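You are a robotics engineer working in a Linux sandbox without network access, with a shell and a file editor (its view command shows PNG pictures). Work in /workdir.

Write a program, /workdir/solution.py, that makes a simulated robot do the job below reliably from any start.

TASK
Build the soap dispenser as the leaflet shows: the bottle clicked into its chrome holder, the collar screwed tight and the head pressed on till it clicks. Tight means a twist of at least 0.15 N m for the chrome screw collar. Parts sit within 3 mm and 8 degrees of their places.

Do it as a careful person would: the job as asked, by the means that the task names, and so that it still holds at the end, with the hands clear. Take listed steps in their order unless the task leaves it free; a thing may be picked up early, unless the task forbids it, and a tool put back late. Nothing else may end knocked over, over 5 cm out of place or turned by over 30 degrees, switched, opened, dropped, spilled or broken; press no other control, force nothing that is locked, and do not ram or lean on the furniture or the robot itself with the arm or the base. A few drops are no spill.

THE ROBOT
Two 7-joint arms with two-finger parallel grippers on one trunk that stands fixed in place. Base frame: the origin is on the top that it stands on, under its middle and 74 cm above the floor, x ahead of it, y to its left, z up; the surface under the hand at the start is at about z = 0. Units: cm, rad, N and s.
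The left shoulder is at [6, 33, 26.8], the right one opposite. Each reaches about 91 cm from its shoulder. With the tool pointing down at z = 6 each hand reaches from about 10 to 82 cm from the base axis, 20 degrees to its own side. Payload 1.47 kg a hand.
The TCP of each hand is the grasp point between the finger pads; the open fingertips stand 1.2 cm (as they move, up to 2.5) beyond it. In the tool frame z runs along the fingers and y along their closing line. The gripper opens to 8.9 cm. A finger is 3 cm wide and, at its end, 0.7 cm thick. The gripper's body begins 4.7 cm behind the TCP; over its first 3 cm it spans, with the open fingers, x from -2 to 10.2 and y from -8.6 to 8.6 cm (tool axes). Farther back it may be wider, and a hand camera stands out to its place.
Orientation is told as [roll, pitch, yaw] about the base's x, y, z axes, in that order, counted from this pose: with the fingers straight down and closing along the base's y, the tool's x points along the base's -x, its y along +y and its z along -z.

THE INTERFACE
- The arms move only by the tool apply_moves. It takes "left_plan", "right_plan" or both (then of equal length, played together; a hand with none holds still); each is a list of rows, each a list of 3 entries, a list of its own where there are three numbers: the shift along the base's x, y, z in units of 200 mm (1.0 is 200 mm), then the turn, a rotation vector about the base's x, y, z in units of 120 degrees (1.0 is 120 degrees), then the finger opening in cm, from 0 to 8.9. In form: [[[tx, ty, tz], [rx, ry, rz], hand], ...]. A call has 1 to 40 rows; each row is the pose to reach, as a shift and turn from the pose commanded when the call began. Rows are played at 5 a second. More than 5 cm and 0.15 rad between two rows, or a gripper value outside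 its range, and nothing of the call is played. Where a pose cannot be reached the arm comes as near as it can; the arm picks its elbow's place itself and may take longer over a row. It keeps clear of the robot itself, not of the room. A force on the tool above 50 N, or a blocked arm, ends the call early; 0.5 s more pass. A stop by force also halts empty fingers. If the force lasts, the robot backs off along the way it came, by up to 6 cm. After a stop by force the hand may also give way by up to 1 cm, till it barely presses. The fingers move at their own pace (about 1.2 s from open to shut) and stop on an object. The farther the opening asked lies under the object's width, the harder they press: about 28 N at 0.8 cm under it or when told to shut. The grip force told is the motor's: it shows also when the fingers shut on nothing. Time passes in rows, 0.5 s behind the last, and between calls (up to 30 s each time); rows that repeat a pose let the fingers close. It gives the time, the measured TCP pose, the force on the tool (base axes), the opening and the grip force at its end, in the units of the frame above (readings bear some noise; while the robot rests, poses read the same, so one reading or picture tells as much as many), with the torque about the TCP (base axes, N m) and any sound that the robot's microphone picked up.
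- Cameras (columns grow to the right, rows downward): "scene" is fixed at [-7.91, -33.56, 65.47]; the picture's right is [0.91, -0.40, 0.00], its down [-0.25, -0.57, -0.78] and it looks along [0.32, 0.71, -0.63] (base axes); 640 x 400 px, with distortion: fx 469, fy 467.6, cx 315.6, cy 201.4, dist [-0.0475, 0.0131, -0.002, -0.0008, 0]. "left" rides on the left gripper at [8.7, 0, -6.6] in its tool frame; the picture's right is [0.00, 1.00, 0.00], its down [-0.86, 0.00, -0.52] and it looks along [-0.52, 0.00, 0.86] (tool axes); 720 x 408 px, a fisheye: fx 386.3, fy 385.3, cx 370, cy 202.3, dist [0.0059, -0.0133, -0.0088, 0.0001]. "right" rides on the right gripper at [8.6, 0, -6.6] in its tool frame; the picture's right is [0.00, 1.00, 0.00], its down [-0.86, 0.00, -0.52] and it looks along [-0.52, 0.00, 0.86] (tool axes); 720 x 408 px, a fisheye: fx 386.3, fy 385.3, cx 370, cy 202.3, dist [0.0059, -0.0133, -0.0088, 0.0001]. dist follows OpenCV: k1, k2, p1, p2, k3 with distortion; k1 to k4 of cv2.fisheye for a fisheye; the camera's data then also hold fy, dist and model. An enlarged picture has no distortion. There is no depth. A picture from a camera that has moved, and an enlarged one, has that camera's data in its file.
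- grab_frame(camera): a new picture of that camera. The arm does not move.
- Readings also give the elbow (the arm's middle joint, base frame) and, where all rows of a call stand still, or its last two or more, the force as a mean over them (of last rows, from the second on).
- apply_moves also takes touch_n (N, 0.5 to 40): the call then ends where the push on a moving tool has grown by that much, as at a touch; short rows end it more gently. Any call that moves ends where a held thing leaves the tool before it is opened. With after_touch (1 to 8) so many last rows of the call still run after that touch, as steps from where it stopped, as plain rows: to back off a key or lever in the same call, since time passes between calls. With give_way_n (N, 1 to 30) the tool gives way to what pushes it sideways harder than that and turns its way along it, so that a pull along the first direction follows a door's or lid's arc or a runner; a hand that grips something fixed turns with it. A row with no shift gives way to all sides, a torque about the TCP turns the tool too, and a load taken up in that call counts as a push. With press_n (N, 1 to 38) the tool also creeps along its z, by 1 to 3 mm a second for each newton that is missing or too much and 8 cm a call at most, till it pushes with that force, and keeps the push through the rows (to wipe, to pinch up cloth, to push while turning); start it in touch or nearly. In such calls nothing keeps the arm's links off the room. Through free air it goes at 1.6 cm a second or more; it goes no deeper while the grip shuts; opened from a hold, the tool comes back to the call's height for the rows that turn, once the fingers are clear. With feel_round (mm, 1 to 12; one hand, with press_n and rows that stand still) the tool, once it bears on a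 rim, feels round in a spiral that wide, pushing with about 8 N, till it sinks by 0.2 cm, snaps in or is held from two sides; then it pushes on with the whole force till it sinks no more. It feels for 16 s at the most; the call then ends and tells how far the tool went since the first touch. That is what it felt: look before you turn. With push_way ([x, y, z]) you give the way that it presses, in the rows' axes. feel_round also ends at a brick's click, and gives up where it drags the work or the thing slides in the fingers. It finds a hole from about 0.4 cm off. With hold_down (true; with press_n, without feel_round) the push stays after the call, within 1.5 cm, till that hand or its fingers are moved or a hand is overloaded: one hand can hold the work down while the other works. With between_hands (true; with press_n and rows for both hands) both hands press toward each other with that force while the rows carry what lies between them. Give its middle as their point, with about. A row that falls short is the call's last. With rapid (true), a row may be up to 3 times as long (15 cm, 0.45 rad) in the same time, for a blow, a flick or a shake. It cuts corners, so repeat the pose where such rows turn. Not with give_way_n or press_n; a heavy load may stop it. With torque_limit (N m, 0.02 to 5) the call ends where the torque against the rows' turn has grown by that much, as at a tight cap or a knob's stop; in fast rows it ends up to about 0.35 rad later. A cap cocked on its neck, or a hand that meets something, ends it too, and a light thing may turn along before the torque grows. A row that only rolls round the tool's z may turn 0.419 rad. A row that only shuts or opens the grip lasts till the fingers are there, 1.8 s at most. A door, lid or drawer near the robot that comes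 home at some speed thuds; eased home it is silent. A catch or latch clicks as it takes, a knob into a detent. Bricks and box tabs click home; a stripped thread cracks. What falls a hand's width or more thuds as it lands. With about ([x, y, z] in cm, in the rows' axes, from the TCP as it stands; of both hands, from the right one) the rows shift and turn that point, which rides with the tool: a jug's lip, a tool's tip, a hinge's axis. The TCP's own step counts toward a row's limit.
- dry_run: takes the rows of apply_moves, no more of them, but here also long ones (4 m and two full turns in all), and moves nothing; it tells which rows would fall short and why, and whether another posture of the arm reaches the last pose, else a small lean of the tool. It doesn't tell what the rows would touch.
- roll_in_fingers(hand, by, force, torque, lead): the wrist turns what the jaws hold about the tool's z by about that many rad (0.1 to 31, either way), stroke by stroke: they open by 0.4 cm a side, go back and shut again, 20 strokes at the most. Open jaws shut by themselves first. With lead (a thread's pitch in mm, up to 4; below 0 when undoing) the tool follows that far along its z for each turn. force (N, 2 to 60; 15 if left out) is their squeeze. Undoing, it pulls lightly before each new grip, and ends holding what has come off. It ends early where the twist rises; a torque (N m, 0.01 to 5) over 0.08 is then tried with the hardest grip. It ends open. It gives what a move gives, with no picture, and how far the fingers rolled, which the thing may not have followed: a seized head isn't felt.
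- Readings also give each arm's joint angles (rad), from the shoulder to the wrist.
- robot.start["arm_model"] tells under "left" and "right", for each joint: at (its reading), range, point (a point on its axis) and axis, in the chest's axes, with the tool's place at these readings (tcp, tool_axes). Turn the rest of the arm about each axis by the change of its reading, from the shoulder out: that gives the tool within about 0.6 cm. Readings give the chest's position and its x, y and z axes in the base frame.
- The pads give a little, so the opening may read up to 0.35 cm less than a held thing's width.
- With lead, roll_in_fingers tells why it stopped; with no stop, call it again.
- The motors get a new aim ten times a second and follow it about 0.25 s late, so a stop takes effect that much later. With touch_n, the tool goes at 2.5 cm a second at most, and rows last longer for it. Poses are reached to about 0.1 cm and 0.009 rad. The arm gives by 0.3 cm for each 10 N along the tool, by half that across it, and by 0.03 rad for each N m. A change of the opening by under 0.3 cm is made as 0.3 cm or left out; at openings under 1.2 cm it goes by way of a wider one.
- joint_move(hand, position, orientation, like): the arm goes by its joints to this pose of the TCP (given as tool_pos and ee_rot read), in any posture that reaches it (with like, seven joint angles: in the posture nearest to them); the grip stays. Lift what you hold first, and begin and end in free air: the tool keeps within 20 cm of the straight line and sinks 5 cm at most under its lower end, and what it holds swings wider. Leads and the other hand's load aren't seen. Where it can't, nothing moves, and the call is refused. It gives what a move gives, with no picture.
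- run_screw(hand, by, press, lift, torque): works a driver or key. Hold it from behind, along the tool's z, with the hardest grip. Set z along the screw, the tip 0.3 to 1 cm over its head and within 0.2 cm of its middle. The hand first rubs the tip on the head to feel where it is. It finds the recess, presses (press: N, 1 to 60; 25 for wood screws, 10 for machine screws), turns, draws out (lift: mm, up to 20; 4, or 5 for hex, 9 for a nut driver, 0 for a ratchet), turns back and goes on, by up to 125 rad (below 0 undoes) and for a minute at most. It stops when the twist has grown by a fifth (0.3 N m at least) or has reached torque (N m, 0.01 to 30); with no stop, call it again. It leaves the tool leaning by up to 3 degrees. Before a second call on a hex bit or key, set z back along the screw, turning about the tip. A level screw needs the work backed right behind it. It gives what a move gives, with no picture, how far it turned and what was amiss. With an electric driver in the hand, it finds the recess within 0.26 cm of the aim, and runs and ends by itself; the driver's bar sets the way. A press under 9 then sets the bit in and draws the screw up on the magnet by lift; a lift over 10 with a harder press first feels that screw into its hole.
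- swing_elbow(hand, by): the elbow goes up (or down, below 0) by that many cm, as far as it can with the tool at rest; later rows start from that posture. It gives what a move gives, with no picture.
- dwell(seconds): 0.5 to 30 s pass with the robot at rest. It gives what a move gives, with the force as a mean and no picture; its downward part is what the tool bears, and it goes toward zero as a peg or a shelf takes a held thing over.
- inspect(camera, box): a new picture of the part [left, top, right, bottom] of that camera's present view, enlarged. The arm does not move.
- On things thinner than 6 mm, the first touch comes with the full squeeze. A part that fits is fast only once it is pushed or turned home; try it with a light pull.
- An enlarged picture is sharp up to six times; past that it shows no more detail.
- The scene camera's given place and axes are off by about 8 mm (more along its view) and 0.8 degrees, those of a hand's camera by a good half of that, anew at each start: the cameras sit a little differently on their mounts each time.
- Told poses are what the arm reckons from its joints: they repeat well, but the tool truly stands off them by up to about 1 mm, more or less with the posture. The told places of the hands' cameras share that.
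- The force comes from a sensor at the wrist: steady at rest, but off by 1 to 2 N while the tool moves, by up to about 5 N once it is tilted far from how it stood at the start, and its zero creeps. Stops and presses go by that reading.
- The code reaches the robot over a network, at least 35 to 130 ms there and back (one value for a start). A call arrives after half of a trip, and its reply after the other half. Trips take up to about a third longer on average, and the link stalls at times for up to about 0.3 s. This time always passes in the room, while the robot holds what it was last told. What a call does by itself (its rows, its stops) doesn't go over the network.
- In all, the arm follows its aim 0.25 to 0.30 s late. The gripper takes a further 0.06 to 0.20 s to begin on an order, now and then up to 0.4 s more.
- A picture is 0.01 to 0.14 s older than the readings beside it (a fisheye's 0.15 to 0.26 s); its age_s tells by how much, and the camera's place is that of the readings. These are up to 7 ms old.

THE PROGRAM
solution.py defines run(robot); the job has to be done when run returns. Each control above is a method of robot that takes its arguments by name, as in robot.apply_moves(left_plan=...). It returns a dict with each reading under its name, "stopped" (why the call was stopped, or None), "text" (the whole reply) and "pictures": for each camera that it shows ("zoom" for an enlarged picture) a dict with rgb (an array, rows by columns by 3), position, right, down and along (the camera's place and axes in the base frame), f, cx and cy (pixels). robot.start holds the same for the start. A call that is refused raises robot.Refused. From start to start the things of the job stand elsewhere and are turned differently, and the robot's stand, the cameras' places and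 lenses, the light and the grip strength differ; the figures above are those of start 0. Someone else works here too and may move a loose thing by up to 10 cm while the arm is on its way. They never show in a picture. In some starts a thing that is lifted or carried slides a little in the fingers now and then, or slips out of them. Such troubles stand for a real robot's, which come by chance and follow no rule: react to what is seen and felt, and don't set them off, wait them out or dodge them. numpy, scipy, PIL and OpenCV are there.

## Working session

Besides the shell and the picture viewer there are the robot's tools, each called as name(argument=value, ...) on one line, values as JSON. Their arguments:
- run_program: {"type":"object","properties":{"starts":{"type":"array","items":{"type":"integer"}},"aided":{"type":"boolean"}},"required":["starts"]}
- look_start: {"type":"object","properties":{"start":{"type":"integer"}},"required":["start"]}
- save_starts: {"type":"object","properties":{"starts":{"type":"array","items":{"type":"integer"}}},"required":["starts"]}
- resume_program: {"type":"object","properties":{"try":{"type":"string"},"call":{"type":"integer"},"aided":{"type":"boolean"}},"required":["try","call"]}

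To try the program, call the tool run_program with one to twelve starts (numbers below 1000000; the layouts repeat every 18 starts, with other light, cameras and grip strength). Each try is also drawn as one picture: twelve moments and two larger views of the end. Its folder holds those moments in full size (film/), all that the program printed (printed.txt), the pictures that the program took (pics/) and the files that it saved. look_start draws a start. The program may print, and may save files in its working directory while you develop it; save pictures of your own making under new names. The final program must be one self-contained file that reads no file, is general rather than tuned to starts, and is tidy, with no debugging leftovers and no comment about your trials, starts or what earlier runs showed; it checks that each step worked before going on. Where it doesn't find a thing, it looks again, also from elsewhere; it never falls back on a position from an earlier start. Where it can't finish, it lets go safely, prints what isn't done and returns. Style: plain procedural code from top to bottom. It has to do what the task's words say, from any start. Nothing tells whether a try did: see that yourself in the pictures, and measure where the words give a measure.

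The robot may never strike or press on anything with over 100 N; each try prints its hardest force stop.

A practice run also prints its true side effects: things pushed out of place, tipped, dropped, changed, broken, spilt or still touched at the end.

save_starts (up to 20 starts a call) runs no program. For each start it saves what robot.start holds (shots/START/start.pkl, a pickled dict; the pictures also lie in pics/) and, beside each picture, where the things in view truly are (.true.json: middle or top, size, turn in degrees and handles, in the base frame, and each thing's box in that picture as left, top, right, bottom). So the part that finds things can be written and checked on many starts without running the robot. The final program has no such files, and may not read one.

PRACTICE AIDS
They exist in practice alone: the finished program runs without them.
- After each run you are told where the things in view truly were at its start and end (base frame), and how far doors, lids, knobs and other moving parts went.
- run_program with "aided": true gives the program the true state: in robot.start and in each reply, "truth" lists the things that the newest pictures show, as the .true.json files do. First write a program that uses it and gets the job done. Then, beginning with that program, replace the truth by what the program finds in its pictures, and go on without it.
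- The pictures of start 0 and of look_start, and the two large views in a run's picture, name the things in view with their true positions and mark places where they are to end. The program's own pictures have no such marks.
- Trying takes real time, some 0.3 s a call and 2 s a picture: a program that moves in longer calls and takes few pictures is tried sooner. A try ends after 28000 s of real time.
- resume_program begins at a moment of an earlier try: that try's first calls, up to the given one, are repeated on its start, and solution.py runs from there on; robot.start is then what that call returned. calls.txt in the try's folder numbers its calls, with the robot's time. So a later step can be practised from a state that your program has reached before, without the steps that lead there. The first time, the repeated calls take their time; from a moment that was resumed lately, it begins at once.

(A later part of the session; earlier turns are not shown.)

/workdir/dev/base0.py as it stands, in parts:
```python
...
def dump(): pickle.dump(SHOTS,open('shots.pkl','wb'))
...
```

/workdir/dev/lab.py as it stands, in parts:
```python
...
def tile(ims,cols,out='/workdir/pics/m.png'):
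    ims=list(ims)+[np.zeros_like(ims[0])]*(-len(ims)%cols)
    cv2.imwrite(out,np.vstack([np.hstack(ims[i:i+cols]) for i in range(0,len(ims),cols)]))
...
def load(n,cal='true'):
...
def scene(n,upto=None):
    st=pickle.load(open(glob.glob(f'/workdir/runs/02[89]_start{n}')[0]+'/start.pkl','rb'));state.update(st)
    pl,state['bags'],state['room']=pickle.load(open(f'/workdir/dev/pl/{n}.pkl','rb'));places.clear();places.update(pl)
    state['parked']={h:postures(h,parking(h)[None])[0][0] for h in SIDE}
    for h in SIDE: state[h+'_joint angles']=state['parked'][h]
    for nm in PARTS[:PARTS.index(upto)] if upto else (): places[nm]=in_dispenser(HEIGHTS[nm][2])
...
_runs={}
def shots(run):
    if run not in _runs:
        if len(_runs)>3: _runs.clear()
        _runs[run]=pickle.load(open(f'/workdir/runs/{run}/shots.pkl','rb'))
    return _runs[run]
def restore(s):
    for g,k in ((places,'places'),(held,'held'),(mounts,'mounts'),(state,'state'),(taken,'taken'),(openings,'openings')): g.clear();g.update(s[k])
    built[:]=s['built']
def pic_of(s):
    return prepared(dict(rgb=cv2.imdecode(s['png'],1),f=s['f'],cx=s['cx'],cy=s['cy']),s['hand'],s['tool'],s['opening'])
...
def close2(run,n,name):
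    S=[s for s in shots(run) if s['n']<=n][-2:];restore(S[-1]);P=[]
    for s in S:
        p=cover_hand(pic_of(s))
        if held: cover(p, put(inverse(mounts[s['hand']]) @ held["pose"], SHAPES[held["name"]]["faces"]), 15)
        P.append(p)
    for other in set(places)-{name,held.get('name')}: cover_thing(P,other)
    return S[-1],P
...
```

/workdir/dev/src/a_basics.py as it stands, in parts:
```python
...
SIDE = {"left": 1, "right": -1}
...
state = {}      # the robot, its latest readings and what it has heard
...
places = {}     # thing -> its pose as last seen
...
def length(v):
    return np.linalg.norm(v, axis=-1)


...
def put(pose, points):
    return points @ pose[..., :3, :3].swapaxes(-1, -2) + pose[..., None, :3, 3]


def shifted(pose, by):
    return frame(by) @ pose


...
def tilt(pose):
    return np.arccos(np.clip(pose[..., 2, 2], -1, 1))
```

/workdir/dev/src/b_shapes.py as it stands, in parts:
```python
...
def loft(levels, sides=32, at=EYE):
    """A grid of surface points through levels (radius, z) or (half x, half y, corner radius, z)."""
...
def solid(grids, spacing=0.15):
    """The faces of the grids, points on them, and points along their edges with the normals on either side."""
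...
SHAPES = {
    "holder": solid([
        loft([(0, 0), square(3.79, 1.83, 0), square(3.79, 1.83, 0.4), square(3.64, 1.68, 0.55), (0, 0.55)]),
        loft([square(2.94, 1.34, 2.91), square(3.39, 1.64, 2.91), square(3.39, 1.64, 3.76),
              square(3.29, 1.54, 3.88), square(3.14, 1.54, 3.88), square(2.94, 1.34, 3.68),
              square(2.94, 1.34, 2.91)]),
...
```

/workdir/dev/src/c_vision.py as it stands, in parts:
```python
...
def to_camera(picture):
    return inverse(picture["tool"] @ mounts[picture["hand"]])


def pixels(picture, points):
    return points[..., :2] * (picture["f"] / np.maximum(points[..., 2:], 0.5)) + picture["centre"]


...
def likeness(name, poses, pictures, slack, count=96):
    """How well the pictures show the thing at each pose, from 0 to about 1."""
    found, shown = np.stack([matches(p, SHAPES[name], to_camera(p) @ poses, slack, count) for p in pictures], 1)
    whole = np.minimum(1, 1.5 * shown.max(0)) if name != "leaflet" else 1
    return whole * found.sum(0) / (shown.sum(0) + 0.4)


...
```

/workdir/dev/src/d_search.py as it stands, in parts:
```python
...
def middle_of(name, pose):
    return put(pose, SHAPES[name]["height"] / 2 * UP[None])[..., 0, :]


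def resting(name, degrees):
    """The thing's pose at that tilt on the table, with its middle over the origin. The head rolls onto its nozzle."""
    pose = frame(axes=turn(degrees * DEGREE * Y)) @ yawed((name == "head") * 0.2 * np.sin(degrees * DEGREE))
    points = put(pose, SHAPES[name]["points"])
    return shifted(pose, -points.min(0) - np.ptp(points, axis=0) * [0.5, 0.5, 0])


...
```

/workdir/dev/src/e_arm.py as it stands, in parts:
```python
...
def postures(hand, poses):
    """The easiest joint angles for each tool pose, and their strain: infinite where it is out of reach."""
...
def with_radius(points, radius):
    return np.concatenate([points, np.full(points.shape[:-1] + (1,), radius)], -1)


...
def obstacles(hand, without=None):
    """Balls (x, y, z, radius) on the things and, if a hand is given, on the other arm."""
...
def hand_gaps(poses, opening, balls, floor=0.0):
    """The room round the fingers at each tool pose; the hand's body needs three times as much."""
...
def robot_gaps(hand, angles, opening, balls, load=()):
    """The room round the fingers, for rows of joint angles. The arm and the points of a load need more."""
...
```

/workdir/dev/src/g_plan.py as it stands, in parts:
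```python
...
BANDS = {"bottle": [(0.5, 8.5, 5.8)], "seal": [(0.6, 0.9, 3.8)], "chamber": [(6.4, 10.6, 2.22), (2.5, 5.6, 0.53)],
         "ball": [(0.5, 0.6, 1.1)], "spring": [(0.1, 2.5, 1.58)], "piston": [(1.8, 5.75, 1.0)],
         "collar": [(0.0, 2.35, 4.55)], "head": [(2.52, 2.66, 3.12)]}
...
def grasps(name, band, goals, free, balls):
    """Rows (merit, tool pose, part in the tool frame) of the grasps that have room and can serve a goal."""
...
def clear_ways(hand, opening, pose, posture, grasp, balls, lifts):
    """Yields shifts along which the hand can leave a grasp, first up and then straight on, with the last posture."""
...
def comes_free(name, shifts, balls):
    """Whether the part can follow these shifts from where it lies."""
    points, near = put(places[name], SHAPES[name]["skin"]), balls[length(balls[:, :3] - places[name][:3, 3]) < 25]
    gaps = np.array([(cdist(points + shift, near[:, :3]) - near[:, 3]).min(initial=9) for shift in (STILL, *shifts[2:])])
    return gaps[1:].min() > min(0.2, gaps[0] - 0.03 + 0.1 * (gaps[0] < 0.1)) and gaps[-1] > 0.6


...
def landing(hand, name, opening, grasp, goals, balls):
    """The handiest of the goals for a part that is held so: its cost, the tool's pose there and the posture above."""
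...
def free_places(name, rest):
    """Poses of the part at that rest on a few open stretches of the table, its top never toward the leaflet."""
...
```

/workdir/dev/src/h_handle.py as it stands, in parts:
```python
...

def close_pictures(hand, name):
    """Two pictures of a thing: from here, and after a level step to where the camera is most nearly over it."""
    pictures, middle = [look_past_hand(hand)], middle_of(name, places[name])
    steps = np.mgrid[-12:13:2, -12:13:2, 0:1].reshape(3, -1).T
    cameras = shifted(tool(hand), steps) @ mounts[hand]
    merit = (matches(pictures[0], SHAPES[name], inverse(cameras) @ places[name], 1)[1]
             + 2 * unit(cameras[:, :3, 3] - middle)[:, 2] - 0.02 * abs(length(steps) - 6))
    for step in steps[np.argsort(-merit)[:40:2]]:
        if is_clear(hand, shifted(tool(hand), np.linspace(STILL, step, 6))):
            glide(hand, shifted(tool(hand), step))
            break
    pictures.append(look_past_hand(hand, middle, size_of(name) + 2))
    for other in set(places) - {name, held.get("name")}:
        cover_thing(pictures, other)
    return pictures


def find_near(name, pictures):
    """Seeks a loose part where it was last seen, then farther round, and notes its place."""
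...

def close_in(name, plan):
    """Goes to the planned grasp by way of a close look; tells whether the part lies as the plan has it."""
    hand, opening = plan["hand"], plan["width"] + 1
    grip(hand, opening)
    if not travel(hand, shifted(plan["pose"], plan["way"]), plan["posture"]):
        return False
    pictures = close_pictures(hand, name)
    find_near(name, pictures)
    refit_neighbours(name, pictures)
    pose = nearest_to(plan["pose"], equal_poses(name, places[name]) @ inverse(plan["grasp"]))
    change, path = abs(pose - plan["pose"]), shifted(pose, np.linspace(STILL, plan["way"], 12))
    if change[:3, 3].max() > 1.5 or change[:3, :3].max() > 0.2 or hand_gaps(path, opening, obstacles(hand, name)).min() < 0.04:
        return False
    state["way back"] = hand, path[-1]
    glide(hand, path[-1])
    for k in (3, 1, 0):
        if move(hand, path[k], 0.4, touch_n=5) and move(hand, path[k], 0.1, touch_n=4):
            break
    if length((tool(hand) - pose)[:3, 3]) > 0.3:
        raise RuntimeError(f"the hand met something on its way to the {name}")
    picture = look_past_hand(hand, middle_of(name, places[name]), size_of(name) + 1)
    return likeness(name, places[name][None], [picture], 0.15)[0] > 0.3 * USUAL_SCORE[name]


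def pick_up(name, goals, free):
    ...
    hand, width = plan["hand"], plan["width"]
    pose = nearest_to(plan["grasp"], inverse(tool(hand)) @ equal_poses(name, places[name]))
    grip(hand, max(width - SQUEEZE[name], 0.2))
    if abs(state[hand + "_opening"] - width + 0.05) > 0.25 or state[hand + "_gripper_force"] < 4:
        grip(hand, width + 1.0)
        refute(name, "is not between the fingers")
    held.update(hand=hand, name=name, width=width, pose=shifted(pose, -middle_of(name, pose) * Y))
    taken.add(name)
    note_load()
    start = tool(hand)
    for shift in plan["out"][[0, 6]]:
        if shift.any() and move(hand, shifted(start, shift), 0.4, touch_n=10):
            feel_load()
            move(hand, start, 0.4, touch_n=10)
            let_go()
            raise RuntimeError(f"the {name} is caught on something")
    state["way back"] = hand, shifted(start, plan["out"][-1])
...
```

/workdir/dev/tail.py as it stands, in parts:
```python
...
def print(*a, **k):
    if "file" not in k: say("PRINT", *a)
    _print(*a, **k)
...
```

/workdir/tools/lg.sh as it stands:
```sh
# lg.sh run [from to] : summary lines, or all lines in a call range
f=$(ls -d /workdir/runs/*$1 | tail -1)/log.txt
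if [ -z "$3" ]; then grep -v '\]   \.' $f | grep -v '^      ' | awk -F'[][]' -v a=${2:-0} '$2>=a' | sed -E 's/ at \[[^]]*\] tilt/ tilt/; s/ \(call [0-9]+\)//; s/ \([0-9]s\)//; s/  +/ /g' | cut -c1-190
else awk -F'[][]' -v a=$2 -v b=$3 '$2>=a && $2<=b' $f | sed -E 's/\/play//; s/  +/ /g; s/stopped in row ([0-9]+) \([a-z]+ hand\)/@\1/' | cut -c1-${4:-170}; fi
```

View /workdir/pics/m.png

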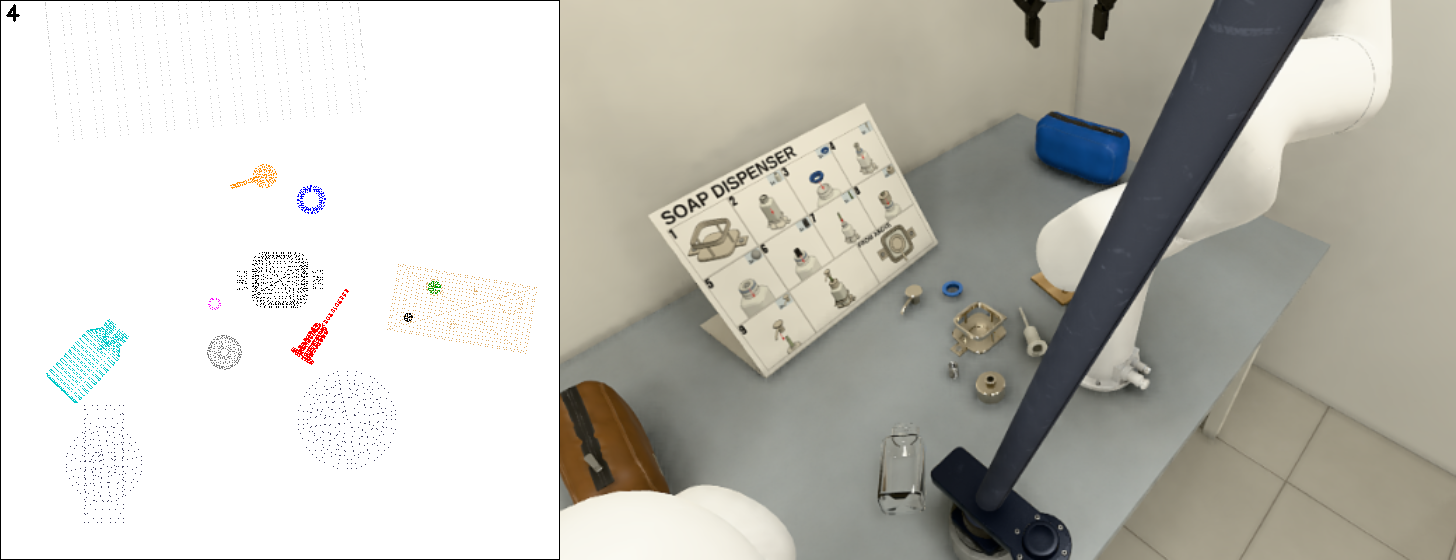

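```bash
cd /workdir && cat > /tmp/p3.py <<'E'
exec(open('/workdir/dev/lab.py').read())
in_reach=lambda *a,**k:True
from collections import Counter
def pitch_of(g): return round(np.degrees(np.arctan2(g[0, 2], -g[2, 2])))
def why(name,goals,free,band,show=False):
    balls = {hand: obstacles(hand, name) for hand in SIDE};opening=band[2]+1
    own=with_radius(put(places[name], SHAPES[name]["skin"]), 0)
    rows = grasps(name, band, goals, free,obstacles(None, name));c=Counter(rows=len(rows))
    for hand in SIDE if rows else ():
        angles, strain = postures(hand, np.array([row[1] for row in rows]))
        for (m,pose,grasp),a,s in list(zip(rows,angles,strain)):
            setting = hand, opening, pose, a, grasp, balls[hand]
            if s==np.inf: r='ik'
            elif robot_gaps(hand, a[None], opening, balls[hand])[0] < 0.06: r='gap'
            elif not any(hand_gaps(shifted(pose, sh), opening, own).min() > 0.05 for sh,e in clear_ways(*setting,[0])): r='in'
            elif not any(comes_free(name,sh,balls[hand]) for sh,e in clear_ways(*setting,[0,.7])): r='out'
            elif landing(hand, name, opening, grasp, goals, balls[hand])[0]==np.inf: r='land'
            else: r='ok'
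            c[hand+' '+r]+=1
            if show==hand and r!='ik': print(hand,r,'pitch',pitch_of(grasp),'merit',round(m,2),'strain',round(s,2),pose[:3,3],'z',pose[:3,2],a)
    return dict(c)
E
cat > /tmp/p4.py <<'E'
exec(open('/tmp/p3.py').read())
scene(4)
print(state['arm_model']['right']['range'])
g=free_places('chamber',resting('chamber',83))
for b in BANDS['chamber']: print(why('chamber',g,-9,b,'right'))
E
python /tmp/p4.py
```

```text
[[-3.05433, 3.05433], [-2.02458, 2.05949], [-3.05433, 3.05433], [-0.05236, 3.15905], [-3.05433, 3.05433], [-1.65806, 3.10669], [-3.05433, 3.05433]]
right ok pitch -120 merit 0.3 strain 0.32 [ 17.214 -29.393   3.506] z [-0.37   0.521 -0.769] [-0.317 -0.274 -0.035  3.052  0.433  1.006 -0.164]
{'rows': 19, 'left ok': 14, 'left gap': 2, 'left ik': 3, 'right ik': 18, 'right ok': 1}
right ok pitch 110 merit 0.89 strain 0.52 [ 21.059 -31.274   3.068] z [-0.376  0.254 -0.891] [ 0.133 -0.298 -0.306  3.005  0.148  0.854 -2.811]
right ok pitch -110 merit 0.48 strain 0.25 [ 21.059 -31.274   3.068] z [-0.376  0.254 -0.891] [-0.134 -0.283  0.003  3.     0.27   0.87   0.242]
{'rows': 11, 'left gap': 5, 'left ok': 4, 'left ik': 2, 'right ik': 9, 'right ok': 2}
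```

```bash
cd /workdir && bash tools/lg.sh 038_start1 360 | grep -i spring | head -40; cat > /tmp/v.py <<'E'
exec(open('/workdir/dev/lab.py').read())
ims=[]
for s in shots('038_start1'):
    if 360<s['n']<640 and 'spring' in s['truth'] and ('close_pictures' in s['who'] or 'close_in' in s['who'] or 'note_load' in s['who']):
        restore(s);p=pic_of(s);t=s['truth']['spring']
        c=put(to_camera(p),np.array([t['centre']]));uv=pixels(p,c)[0];r=p['f']*2.6/c[0,2]
        if not (0<uv[0]<720 and 0<uv[1]<720): continue
        size=260;k=size/2/r
        im=cv2.warpAffine(p['rgb'][:,:,::-1],np.array([[k,0,size/2-k*uv[0]],[0,k,size/2-k*uv[1]]]),(size,size),flags=cv2.INTER_CUBIC)
        cv2.putText(im,f"{s['n']} {c[0,2]:.0f}",(3,14),0,.5,(0,0,255),1);ims.append(im);print(s['n'],t['centre'],t['tilt'],t['yaw'],t['size'])
tile(ims[:15],5)
E
python /tmp/v.py
```

```text
[368] plan_grasp spring goalz 11.8 left pitch -90 width 1.58 merit -0.02 at [24.92 14.84 2.82] way [0. 0. 8.]
[375] find_near score 0.29 spring tilt 0.0 | TRUE [23.5, 14.4, 0.8] tilt 90 yaw 106.0 err [-1.37 -0.44 0.45]
[375] close_in spring False last score [0.29]
[386] plan_grasp spring goalz 11.8 right pitch 0 width 1.58 merit 1.61 at [22.13 13.96 3.69] way [0. 0. 8.] (14s)
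[393] find_near score 0.25 spring tilt 90.0 | TRUE [23.5, 14.4, 0.8] tilt 90 yaw 106.0 err [ 2.22 0.53 -0.02]
[393] close_in spring False last score [0.25]
[406] plan_grasp spring goalz 11.8 right pitch 90 width 1.58 merit 0.40 at [24.5 14.65 2.82] way [0. 0. 8.]
[412] find_near score 0.29 spring tilt 0.0 | TRUE [23.5, 14.4, 0.8] tilt 90 yaw 106.0 err [-0.85 -0.3 0.45]
[412] close_in spring False last score [0.29]
[424] plan_grasp spring goalz 11.8 right pitch 0 width 1.58 merit 1.61 at [22.65 14.1 3.69] way [0. 0. 8.] (15s)
[430] find_near score 0.31 spring tilt 83.4 | TRUE [23.5, 14.4, 0.8] tilt 90 yaw 106.0 err [-2.41 -0.86 0.11]
[430] close_in spring False last score [0.31]
[432] plan_grasp spring goalz 11.8 NONE
[438] find_near score 0.33 spring tilt 84.6 | TRUE [23.5, 14.4, 0.8] tilt 90 yaw 106.0 err [ 0.05 -0.1 0.56]
[449] plan_grasp spring goalz 11.8 left pitch 80 width 1.58 merit 0.50 at [24.93 14.16 3.34] way [0. 0. 8.]
[455] find_near score 0.31 spring tilt 84.6 | TRUE [23.5, 14.4, 0.8] tilt 90 yaw 106.0 err [-0.02 -0.05 0.56]
[460] close_in spring True last score [0.23]
[462] PRINT Mishap: the spring is not between the fingers
[486] plan_grasp spring goalz 11.8 NONE
[492] find_near score 0.30 spring tilt 90.0 | TRUE [23.5, 14.4, 0.8] tilt 90 yaw 106.0 err [-8.9 -2.4 0.78]
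[501] plan_grasp spring goalz 11.8 right pitch 90 width 1.58 merit 0.47 at [14.42 13.24 3.72] way [0. 0. 8.]
[508] find_near score 0.27 spring tilt 90.0 | TRUE [23.5, 14.4, 0.8] tilt 90 yaw 106.0 err [ 1.74 0.62 -0.02]
[508] close_in spring False last score [0.27]
[521] plan_grasp spring goalz 11.8 right pitch 90 width 1.58 merit 0.43 at [24.24 14.61 2.92] way [0. 0. 8.]
[527] find_near score 0.25 spring tilt 90.0 | TRUE [23.5, 14.4, 0.8] tilt 90 yaw 106.0 err [ 1.14 0.39 -0.02]
[532] close_in spring True last score [0.21]
[534] note_load in tool [-1.19 0.01 2.18] spring tilt 90.1 | TRUE [23.5, 14.4, 0.8] tilt 90 yaw 110.0 err [ 1.19 0.46 -0.07]
[537] measure_load scores [0.51] in tool [-1.19 0.01 2.18] spring tilt 90.0 | TRUE [23.4, 14.4, 8.8] tilt 90 yaw 110.0 err [ 1.23 0.44 -0.08]
[546] measure_load scores [0.49] in tool [-0.38 0.01 2.18] spring tilt 0.1 | TRUE [30.2, 20.8, 19.0] tilt 180 yaw 70.0 err [-0.01 0.16 -0.37]
[592] lower spring False bottom [30.28 20.91 12.38]
[594] measure_load scores [0.49] in tool [-0.38 0.01 2.18] spring tilt 0.4 | TRUE [30.0, 20.9, 18.2] tilt 179 yaw 71.0 err [-0.07 0.14 -0.42]
[594] PRINT Mishap: the spring does not go in as it is held
[595] measure_load scores [0.49] in tool [-0.38 0.01 2.18] spring tilt 0.4 | TRUE [30.0, 20.9, 18.2] tilt 179 yaw 71.0 err [-0.07 0.14 -0.42]
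[596] measure_load scores [0.49] in tool [-0.38 0.01 2.18] spring tilt 0.4 | TRUE [30.0, 20.9, 18.2] tilt 179 yaw 71.0 err [-0.07 0.14 -0.42]
[600] measure_load scores [0.43] in tool [-0.38 0.01 2.18] spring tilt 90.0 | TRUE [35.9, -8.6, 5.7] tilt 90 yaw 0.0 err [ 0.09 -0.44 -0.19]
[617] plan_grasp spring goalz 11.8 left pitch 90 width 1.58 merit 0.39 at [ 36.06 -10.15 2.84] way [0. 0. 8.]
[624] find_near score 0.43 spring tilt 90.0 | TRUE [35.9, -8.6, 0.8] tilt 90 yaw 0.0 err [-0.01 0.14 -0.02]
[629] close_in spring True last score [0.44]
[631] note_load in tool [-1.1 -0.01 2.05] spring tilt 90.0 | TRUE [35.8, -8.6, 0.8] tilt 90 yaw 1.0 err [0.08 0.15 0.01]
[634] measure_load scores [0.6] in tool [-1.1 -0.01 2.05] spring tilt 90.2 | TRUE [35.8, -8.5, 8.8] tilt 90 yaw 2.0 err [ 0.05 0.08 -0.01]
372 [23.5, 14.4, 0.8] 90 106.0 [1.6, 1.6, 2.6]
375 [23.5, 14.4, 0.8] 90 106.0 [1.6, 1.6, 2.6]
390 [23.5, 14.4, 0.8] 90 106.0 [1.6, 1.6, 2.6]
393 [23.5, 14.4, 0.8] 90 106.0 [1.6, 1.6, 2.6]
409 [23.5, 14.4, 0.8] 90 106.0 [1.6, 1.6, 2.6]
412 [23.5, 14.4, 0.8] 90 106.0 [1.6, 1.6, 2.6]
427 [23.5, 14.4, 0.8] 90 106.0 [1.6, 1.6, 2.6]
430 [23.5, 14.4, 0.8] 90 106.0 [1.6, 1.6, 2.6]
435 [23.5, 14.4, 0.8] 90 106.0 [1.6, 1.6, 2.6]
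438 [23.5, 14.4, 0.8] 90 106.0 [1.6, 1.6, 2.6]
452 [23.5, 14.4, 0.8] 90 106.0 [1.6, 1.6, 2.6]
455 [23.5, 14.4, 0.8] 90 106.0 [1.6, 1.6, 2.6]
460 [23.5, 14.4, 0.8] 90 106.0 [1.6, 1.6, 2.6]
489 [23.5, 14.4, 0.8] 90 106.0 [1.6, 1.6, 2.6]
492 [23.5, 14.4, 0.8] 90 106.0 [1.6, 1.6, 2.6]
505 [23.5, 14.4, 0.8] 90 106.0 [1.6, 1.6, 2.6]
524 [23.5, 14.4, 0.8] 90 106.0 [1.6, 1.6, 2.6]
527 [23.5, 14.4, 0.8] 90 106.0 [1.6, 1.6, 2.6]
532 [23.5, 14.4, 0.8] 90 106.0 [1.6, 1.6, 2.6]
534 [23.5, 14.4, 0.8] 90 110.0 [1.6, 1.6, 2.6]
541 [30.1, 20.9, 19.0] 180 70.0 [1.6, 1.6, 2.6]
544 [26.1, 12.9, 19.1] 180 70.0 [1.6, 1.6, 2.6]
621 [35.9, -8.6, 0.8] 90 0.0 [1.6, 1.6, 2.6]
624 [35.9, -8.6, 0.8] 90 0.0 [1.6, 1.6, 2.6]
629 [35.9, -8.6, 0.8] 90 0.0 [1.6, 1.6, 2.6]
631 [35.8, -8.6, 0.8] 90 1.0 [1.6, 1.6, 2.6]
639 [30.0, 21.0, 17.9] 0 -66.0 [1.6, 1.6, 2.6]
```

View /workdir/pics/m.png

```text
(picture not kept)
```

```bash
cd /workdir && cat > /tmp/sp.py <<'E'
exec(open('/workdir/dev/lab.py').read())
cases=[]
for d in sorted(glob.glob('/workdir/runs/03[3-8]_*')):
    run=os.path.basename(d)
    try: S=shots(run)
    except Exception: continue
    k=0
    while k<len(S)-1:
        s,t=S[k],S[k+1]
        if 'close_pictures' in s['who'] and s['who']==t['who']:
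            k+=2
            if ('close_in' in s['who'] or 'study' in s['who']) and len(s['built'])==4 and 'spring' in s['places'] and 'spring' in t['truth']:
                if length(middle_of('spring',s['places']['spring'])-t['truth']['spring']['centre'])<4: cases.append((run,t['n'],[s,t]))
        else: k+=1
pickle.dump(cases,open('/tmp/springcases.pkl','wb'));print(len(cases),[(c[0],c[1]) for c in cases])
E
python /tmp/sp.py
cat > /tmp/sp2.py <<'E'
exec(open('/workdir/dev/lab.py').read())
cases=pickle.load(open('/tmp/springcases.pkl','rb'))
v=sys.argv[1]
if v=='b':
    z=np.linspace(0.05,2.55,9)
    SHAPES['spring']=solid([loft([(0.78-0.09*(k%2),h) for k,h in enumerate(z)]+[(0.62,2.55),(0.62,0.05),(0.78,0.05)])])
if v=='c':
    SHAPES['spring']=solid([loft([(0.62,z),(0.78,z),(0.78,z+.1),(0.62,z+.1),(0.62,z)]) for z in np.linspace(0.05,2.45,9)])
if v=='d':
    SHAPES['spring']=solid([loft([(0.62,z),(0.78,z),(0.78,z+.5),(0.62,z+.5),(0.62,z)]) for z in np.linspace(0.05,2.05,5)])
for run,n,S in cases:
    _runs.clear();_runs[run]=S
    s,P=close2(run,n,'spring');t=s['truth']['spring'];t0=time.time()
    try: find_near('spring',P)
    except RuntimeError as e: print(v,run,n,'LOST');continue
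    p=places['spring']
    print(v,run,n,'true',t['tilt'],t['centre'][2],'tilt',round(np.degrees(tilt(p))),'score %.2f'%likeness('spring',p[None],P,.08)[0],(middle_of('spring',p)-t['centre']).round(2),round(time.time()-t0))
E
(python /tmp/sp2.py a > /tmp/oa.txt; python /tmp/sp2.py b > /tmp/ob.txt) & (python /tmp/sp2.py c > /tmp/oc.txt; python /tmp/sp2.py d > /tmp/od.txt); wait; paste <(cut -c3- /tmp/oa.txt) <(cut -d' ' -f8- /tmp/ob.txt) <(cut -d' ' -f8- /tmp/oc.txt) <(cut -d' ' -f8- /tmp/od.txt) | sed 's/score //g; s/  */ /g'
```

```text
22 [('034_start10', 337), ('034_start12', 414), ('034_start17', 270), ('034_start3', 393), ('034_start7', 290), ('034_start9', 274), ('036_start0', 488), ('036_start2', 437), ('036_start2', 486), ('036_start6', 412), ('038_start1', 375), ('038_start1', 393), ('038_start1', 412), ('038_start1', 430), ('038_start1', 438), ('038_start1', 455), ('038_start1', 492), ('038_start1', 527), ('038_start1', 624), ('038_start11', 347), ('038_start11', 433), ('038_start8', 475)]
034_start10 337 true 0 1.3 tilt 0 0.56 [ 0. 0.05 -0.08] 1	0 0.53 [ 0.02 0.07 -0.07] 0	0 0.50 [-0.03 0.15 -0.08] 2	0 0.49 [-0.01 -0.01 -0.07] 0
034_start12 414 true 0 1.3 tilt 0 0.50 [-0.11 0.02 -0.08] 1	0 0.50 [-0.09 0.01 -0.07] 0	0 0.48 [-0.15 -0. -0.08] 2	0 0.44 [-0.1 0.01 -0.08] 0
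034_start17 270 true 0 1.3 tilt 0 0.49 [-0.11 -0.01 -0.08] 1	0 0.51 [-0.1 -0.02 -0.08] 1	0 0.52 [-0.06 0.05 -0.07] 3	0 0.48 [-0.1 -0.02 -0.07] 0
034_start3 393 true 0 1.3 tilt 0 0.50 [-0.02 -0.06 -0.17] 1	0 0.45 [-0. -0.06 -0.17] 1	0 0.47 [-0.09 0.05 -0.17] 4	0 0.47 [-0.01 -0.06 -0.08] 1
034_start7 290 true 0 1.3 tilt 0 0.53 [-0.01 0.03 -0.08] 1	0 0.58 [-0.03 0.01 -0.08] 0	0 0.59 [-0.13 -0.17 -0.08] 2	0 0.58 [-0. 0.02 -0.08] 0
034_start9 274 true 0 2.1 tilt 0 0.51 [-0.05 0.03 -0.07] 1	0 0.43 [-0.04 0.02 -0.07] 1	0 0.41 [-0.03 0.06 -0.07] 4	4 0.45 [-0.09 -0.03 -0.22] 1
036_start0 488 true 0 1.3 tilt 0 0.48 [ 0.02 -0.06 -0.08] 0	0 0.44 [ 0.03 -0.05 -0.08] 1	0 0.41 [ 0.08 -0.08 -0.07] 3	0 0.44 [ 0.03 -0.04 -0.07] 1
036_start2 437 true 0 2.1 tilt 0 0.44 [ 0.08 0.04 -0.08] 1	13 0.39 [-0.43 -0.1 -0.51] 1	0 0.37 [-0.09 -0.02 -0.08] 4	0 0.34 [-0.4 -0.11 -0.88] 1
036_start2 486 true 0 1.3 tilt 0 0.51 [-0.06 -0.12 -0.16] 1	0 0.47 [-0.06 -0.13 -0.16] 1	0 0.42 [-0.05 -0.12 -0.16] 2	0 0.44 [-0.03 -0.09 -0.16] 0
036_start6 412 true 0 1.3 tilt 0 0.56 [-0.15 0. -0.08] 1	0 0.51 [-0.13 -0. -0.08] 1	0 0.49 [-0.21 0.03 -0.08] 2	0 0.45 [-0.17 0.03 -0.08] 0
038_start1 375 true 90 0.8 tilt 90 0.31 [-0.05 -0.02 -0.02] 3	90 0.50 [ 0. 0.01 -0.02] 1	90 0.49 [ 0.08 -0.01 -0.02] 3	90 0.46 [-0. -0.01 -0.02] 1
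038_start1 393 true 90 0.8 tilt 90 0.30 [ 0.09 0.05 -0.02] 2	90 0.49 [-0.24 -0.12 -0.02] 1	90 0.46 [-0.26 -0.14 -0.02] 5	90 0.40 [ 0.35 0.15 -0.02] 1
038_start1 412 true 90 0.8 tilt 90 0.35 [-0.06 -0.01 -0.02] 1	90 0.48 [-0.01 -0.05 -0.02] 1	90 0.45 [ 0.12 -0.01 -0.02] 4	90 0.43 [ 0.04 -0.01 -0.02] 1
038_start1 430 true 90 0.8 tilt 90 0.30 [ 0.06 0.03 -0.02] 2	90 0.50 [-0.27 -0.04 -0.02] 1	90 0.53 [-0.03 0.1 0.08] 3	90 0.43 [ 0.18 0.15 -0.02] 1
038_start1 438 true 90 0.8 tilt 87 0.29 [-0.64 -0.76 0.11] 2	90 0.44 [ 0.28 0.07 -0.02] 2	97 0.49 [ 0.16 -0.11 -0.09] 4	90 0.37 [ 0.2 -0.06 -0.02] 1
038_start1 455 true 90 0.8 tilt 90 0.35 [-0.06 -0.02 -0.02] 1	90 0.47 [-0.07 0.02 -0.02] 1	90 0.45 [-0.05 -0.01 -0.02] 3	90 0.38 [-0.05 -0.01 -0.02] 1
038_start1 492 true 90 0.8 tilt 90 0.30 [-2.27 -0.91 0.78] 2	90 0.40 [ 0.03 -0.01 -0.02] 1	103 0.39 [ 0.21 -0.04 -1.14] 6	90 0.36 [ 0.07 0.01 -0.02] 1
038_start1 527 true 90 0.8 tilt 90 0.36 [ 0.05 0.02 -0.02] 1	90 0.45 [ 0.1 0.04 -0.02] 1	90 0.42 [ 0.04 0.01 -0.02] 3	90 0.40 [ 0.14 0.04 -0.02] 1
038_start1 624 true 90 0.8 tilt 90 0.38 [-0.02 0.16 -0.02] 1	90 0.54 [-0.01 0.14 -0.1 ] 1	90 0.51 [-0. 0.28 -0.02] 1	90 0.46 [-0.02 0.05 -0.1 ] 1
038_start11 347 true 0 1.3 tilt 0 0.60 [ 0. 0.03 -0.08] 0	0 0.55 [ 0. 0.02 -0.08] 0	0 0.48 [-0.01 0.04 -0.08] 1	0 0.49 [-0.01 0.04 -0.08] 1
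038_start11 433 true 0 1.3 tilt 0 0.57 [-0.05 0.13 -0.08] 1	0 0.53 [-0.04 0.12 -0.08] 0	0 0.46 [-0.04 0.15 -0.08] 1	0 0.48 [-0.05 0.13 -0.08] 1
038_start8 475 true 0 1.3 tilt 0 0.50 [-0.09 0. -0.07] 1	0 0.52 [-0.07 -0.02 -0.08] 1	0 0.57 [-0.14 0.1 -0.07] 1	0 0.54 [-0.13 0.1 -0.08] 1
```

```bash
cd /workdir && grep "screw_collar" runs/036_start6/log.txt | sed -E 's/\/play//; s/  +/ /g' | cut -c1-150 | head -42; cat /tmp/s3.py; cat /tmp/both.sh
```

```text
[587] . screw_collar/roll l [19.99, -8.89, 13.72] F [-0.6, -0.3, 0.3] Mz 0.0 o 5.52 0.1 
[588] . screw_collar/move l [19.96, -8.91, 13.72] F [-0.4, -0.2, 0.4] Mz 0.0 o 5.52 0.0 
[589] . screw_collar/grip l [19.97, -8.93, 13.76] F [-0.6, -0.4, 0.5] Mz 0.0 o 4.51 27.0 HEARD pop
[590] . screw_collar/roll l [20.0, -8.95, 13.59] F [0.3, -0.2, 3.7] Mz 0.01 o 4.51 27.4 {'press_n': 4, 'torque_limit': 0.1} 
[591] . screw_collar/grip l [19.93, -8.88, 13.39] F [-0.5, 0.0, 0.1] Mz -0.01 o 5.63 0.2 HEARD snap
[592] . screw_collar/roll l [19.95, -8.87, 13.36] F [-0.7, -0.1, 0.0] Mz -0.01 o 5.63 0.1 
[593] . screw_collar/move l [20.02, -8.9, 13.73] F [-0.6, -0.2, 0.1] Mz -0.01 o 5.63 0.0 
[594] . screw_collar/grip l [20.04, -8.94, 13.76] F [1.2, -2.7, 0.3] Mz -0.02 o 4.56 27.6 
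[595] . screw_collar/roll l [19.96, -8.99, 13.59] F [-2.7, -1.5, 2.6] Mz -0.01 o 4.56 27.1 {'press_n': 4, 'torque_limit': 0.1} 
[596] . screw_collar/grip l [19.95, -8.9, 13.43] F [-0.5, -0.3, 0.0] Mz -0.01 o 5.57 0.1 
[597] . screw_collar/roll l [19.98, -8.89, 13.41] F [-0.3, -0.1, 0.2] Mz -0.02 o 5.57 0.0 
[598] . screw_collar/move l [19.94, -8.93, 13.74] F [-0.3, -0.4, 0.2] Mz 0.0 o 5.57 0.1 
[599] . screw_collar/grip l [19.96, -8.98, 13.75] F [-0.4, -0.2, 0.1] Mz 0.0 o 4.51 27.4 
[600] . screw_collar/roll l [20.01, -8.97, 13.59] F [0.7, -0.4, 3.6] Mz 0.03 o 4.51 27.3 {'press_n': 4, 'torque_limit': 0.1} HEARD pop
[601] . screw_collar/grip l [19.99, -8.89, 13.41] F [-0.6, -0.1, 0.2] Mz -0.01 o 5.63 0.1 HEARD snap
[602] . screw_collar/roll l [19.97, -8.87, 13.4] F [-0.8, -0.2, 0.0] Mz -0.01 o 5.63 0.1 
[603] . screw_collar/move l [19.96, -8.94, 13.73] F [-0.6, -0.2, -0.1] Mz -0.01 o 5.63 0.1 
[604] . screw_collar/grip l [20.0, -8.99, 13.77] F [1.3, -3.1, 0.1] Mz -0.03 o 4.56 27.7 
[605] . screw_collar/roll l [20.01, -8.98, 13.62] F [0.7, -2.8, 2.1] Mz 0.01 o 4.56 26.9 {'press_n': 4, 'torque_limit': 0.1} 
[606] . screw_collar/grip l [20.0, -8.9, 13.43] F [-0.8, -0.2, 0.2] Mz 0.0 o 5.57 0.2 
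[607] . screw_collar/roll l [19.99, -8.9, 13.48] F [-0.3, -0.4, 0.0] Mz 0.0 o 5.57 0.0 
[608] . screw_collar/move l [19.98, -8.92, 13.7] F [-0.8, -0.6, 0.2] Mz -0.01 o 5.57 0.1 
[609] . screw_collar/grip l [20.01, -8.97, 13.73] F [1.5, -3.3, 0.3] Mz -0.02 o 4.51 27.3 
[610] . screw_collar/roll l [20.07, -8.95, 13.69] F [0.5, -1.0, 0.3] Mz -0.08 o 4.51 27.9 {'press_n': 4, 'torque_limit': 0.1} stopped in row 5 (left h
[611] . screw_collar/roll l [20.07, -8.95, 13.69] F [-0.3, -0.9, 0.1] Mz 0.14 o 4.51 27.5 
[612] . screw_collar/roll l [20.07, -8.95, 13.69] F [-0.6, -0.5, 0.7] Mz 0.19 o 4.51 27.2 
[613] . screw_collar/roll l [20.07, -8.95, 13.69] F [-0.7, -0.6, 0.3] Mz 0.17 o 4.51 27.1 
[614] . screw_collar/roll l [20.07, -8.95, 13.69] F [-0.7, -0.4, 0.2] Mz 0.17 o 4.51 26.7 
[615] . screw_collar/roll l [20.07, -8.96, 13.69] F [-0.6, -0.3, 0.5] Mz 0.26 o 4.51 26.4 
[616] . screw_collar/grip l [20.07, -8.95, 13.68] F [-0.7, -0.2, 0.2] Mz -0.01 o 5.6 0.0 
[617] . screw_collar/roll l [20.07, -8.96, 13.68] F [-0.5, -0.5, 0.2] Mz 0.01 o 5.6 0.0 
exec(open('/workdir/dev/lab.py').read())
MT=pickle.load(open('/workdir/dev/mounts.pkl','rb'))
for n in map(int,sys.argv[1:]):
    S,T,st=layout(n);t=time.time()
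    for x in st['truth']:
        if 'leaflet' in x['name']: T['leaflet']=x
    P=[topic(s) for s in S if s['tag']=='survey'];F=[]
    for h in SIDE:
        Q=[s for s in S if s['hand']==h and s['tag']!='wide'];f=[topic(s) for s in Q[-3:]];fit_mount(h,f);F+=f
    d=lambda:[(turn_vector(mounts[h][:3,:3]@MT[n][h][:3,:3].T)[:2]*1000).round().astype(int).tolist() for h in SIDE]
    d0=d()
    for p in P: cover_hand(p)
    places.clear();places['stand']=EYE
    read_survey(P,F)
    print(n,d0,d(),' '.join(f'{k[:2]} {err(k,places[k],T) if k in places else None}' for k in RESTS if k!='holder'),round(time.time()-t),'bottle heading',round(np.degrees(np.arctan2(*places['bottle'][1::-1,2]))-T['bottle']['yaw'])%360,T['bottle']['tilt'],flush=True)
    pickle.dump((dict(places),state['bags'],state['room']),open(f'/workdir/dev/pl/{n}.pkl','wb'))
export OMP_NUM_THREADS=1 OPENBLAS_NUM_THREADS=1
python $1 0 1 2 3 4 5 6 7 8 > /tmp/o1 2>&1 & python $1 9 10 11 12 13 14 15 16 17 > /tmp/o2 2>&1; wait; tail -qn ${2:-12} /tmp/o1 /tmp/o2
```

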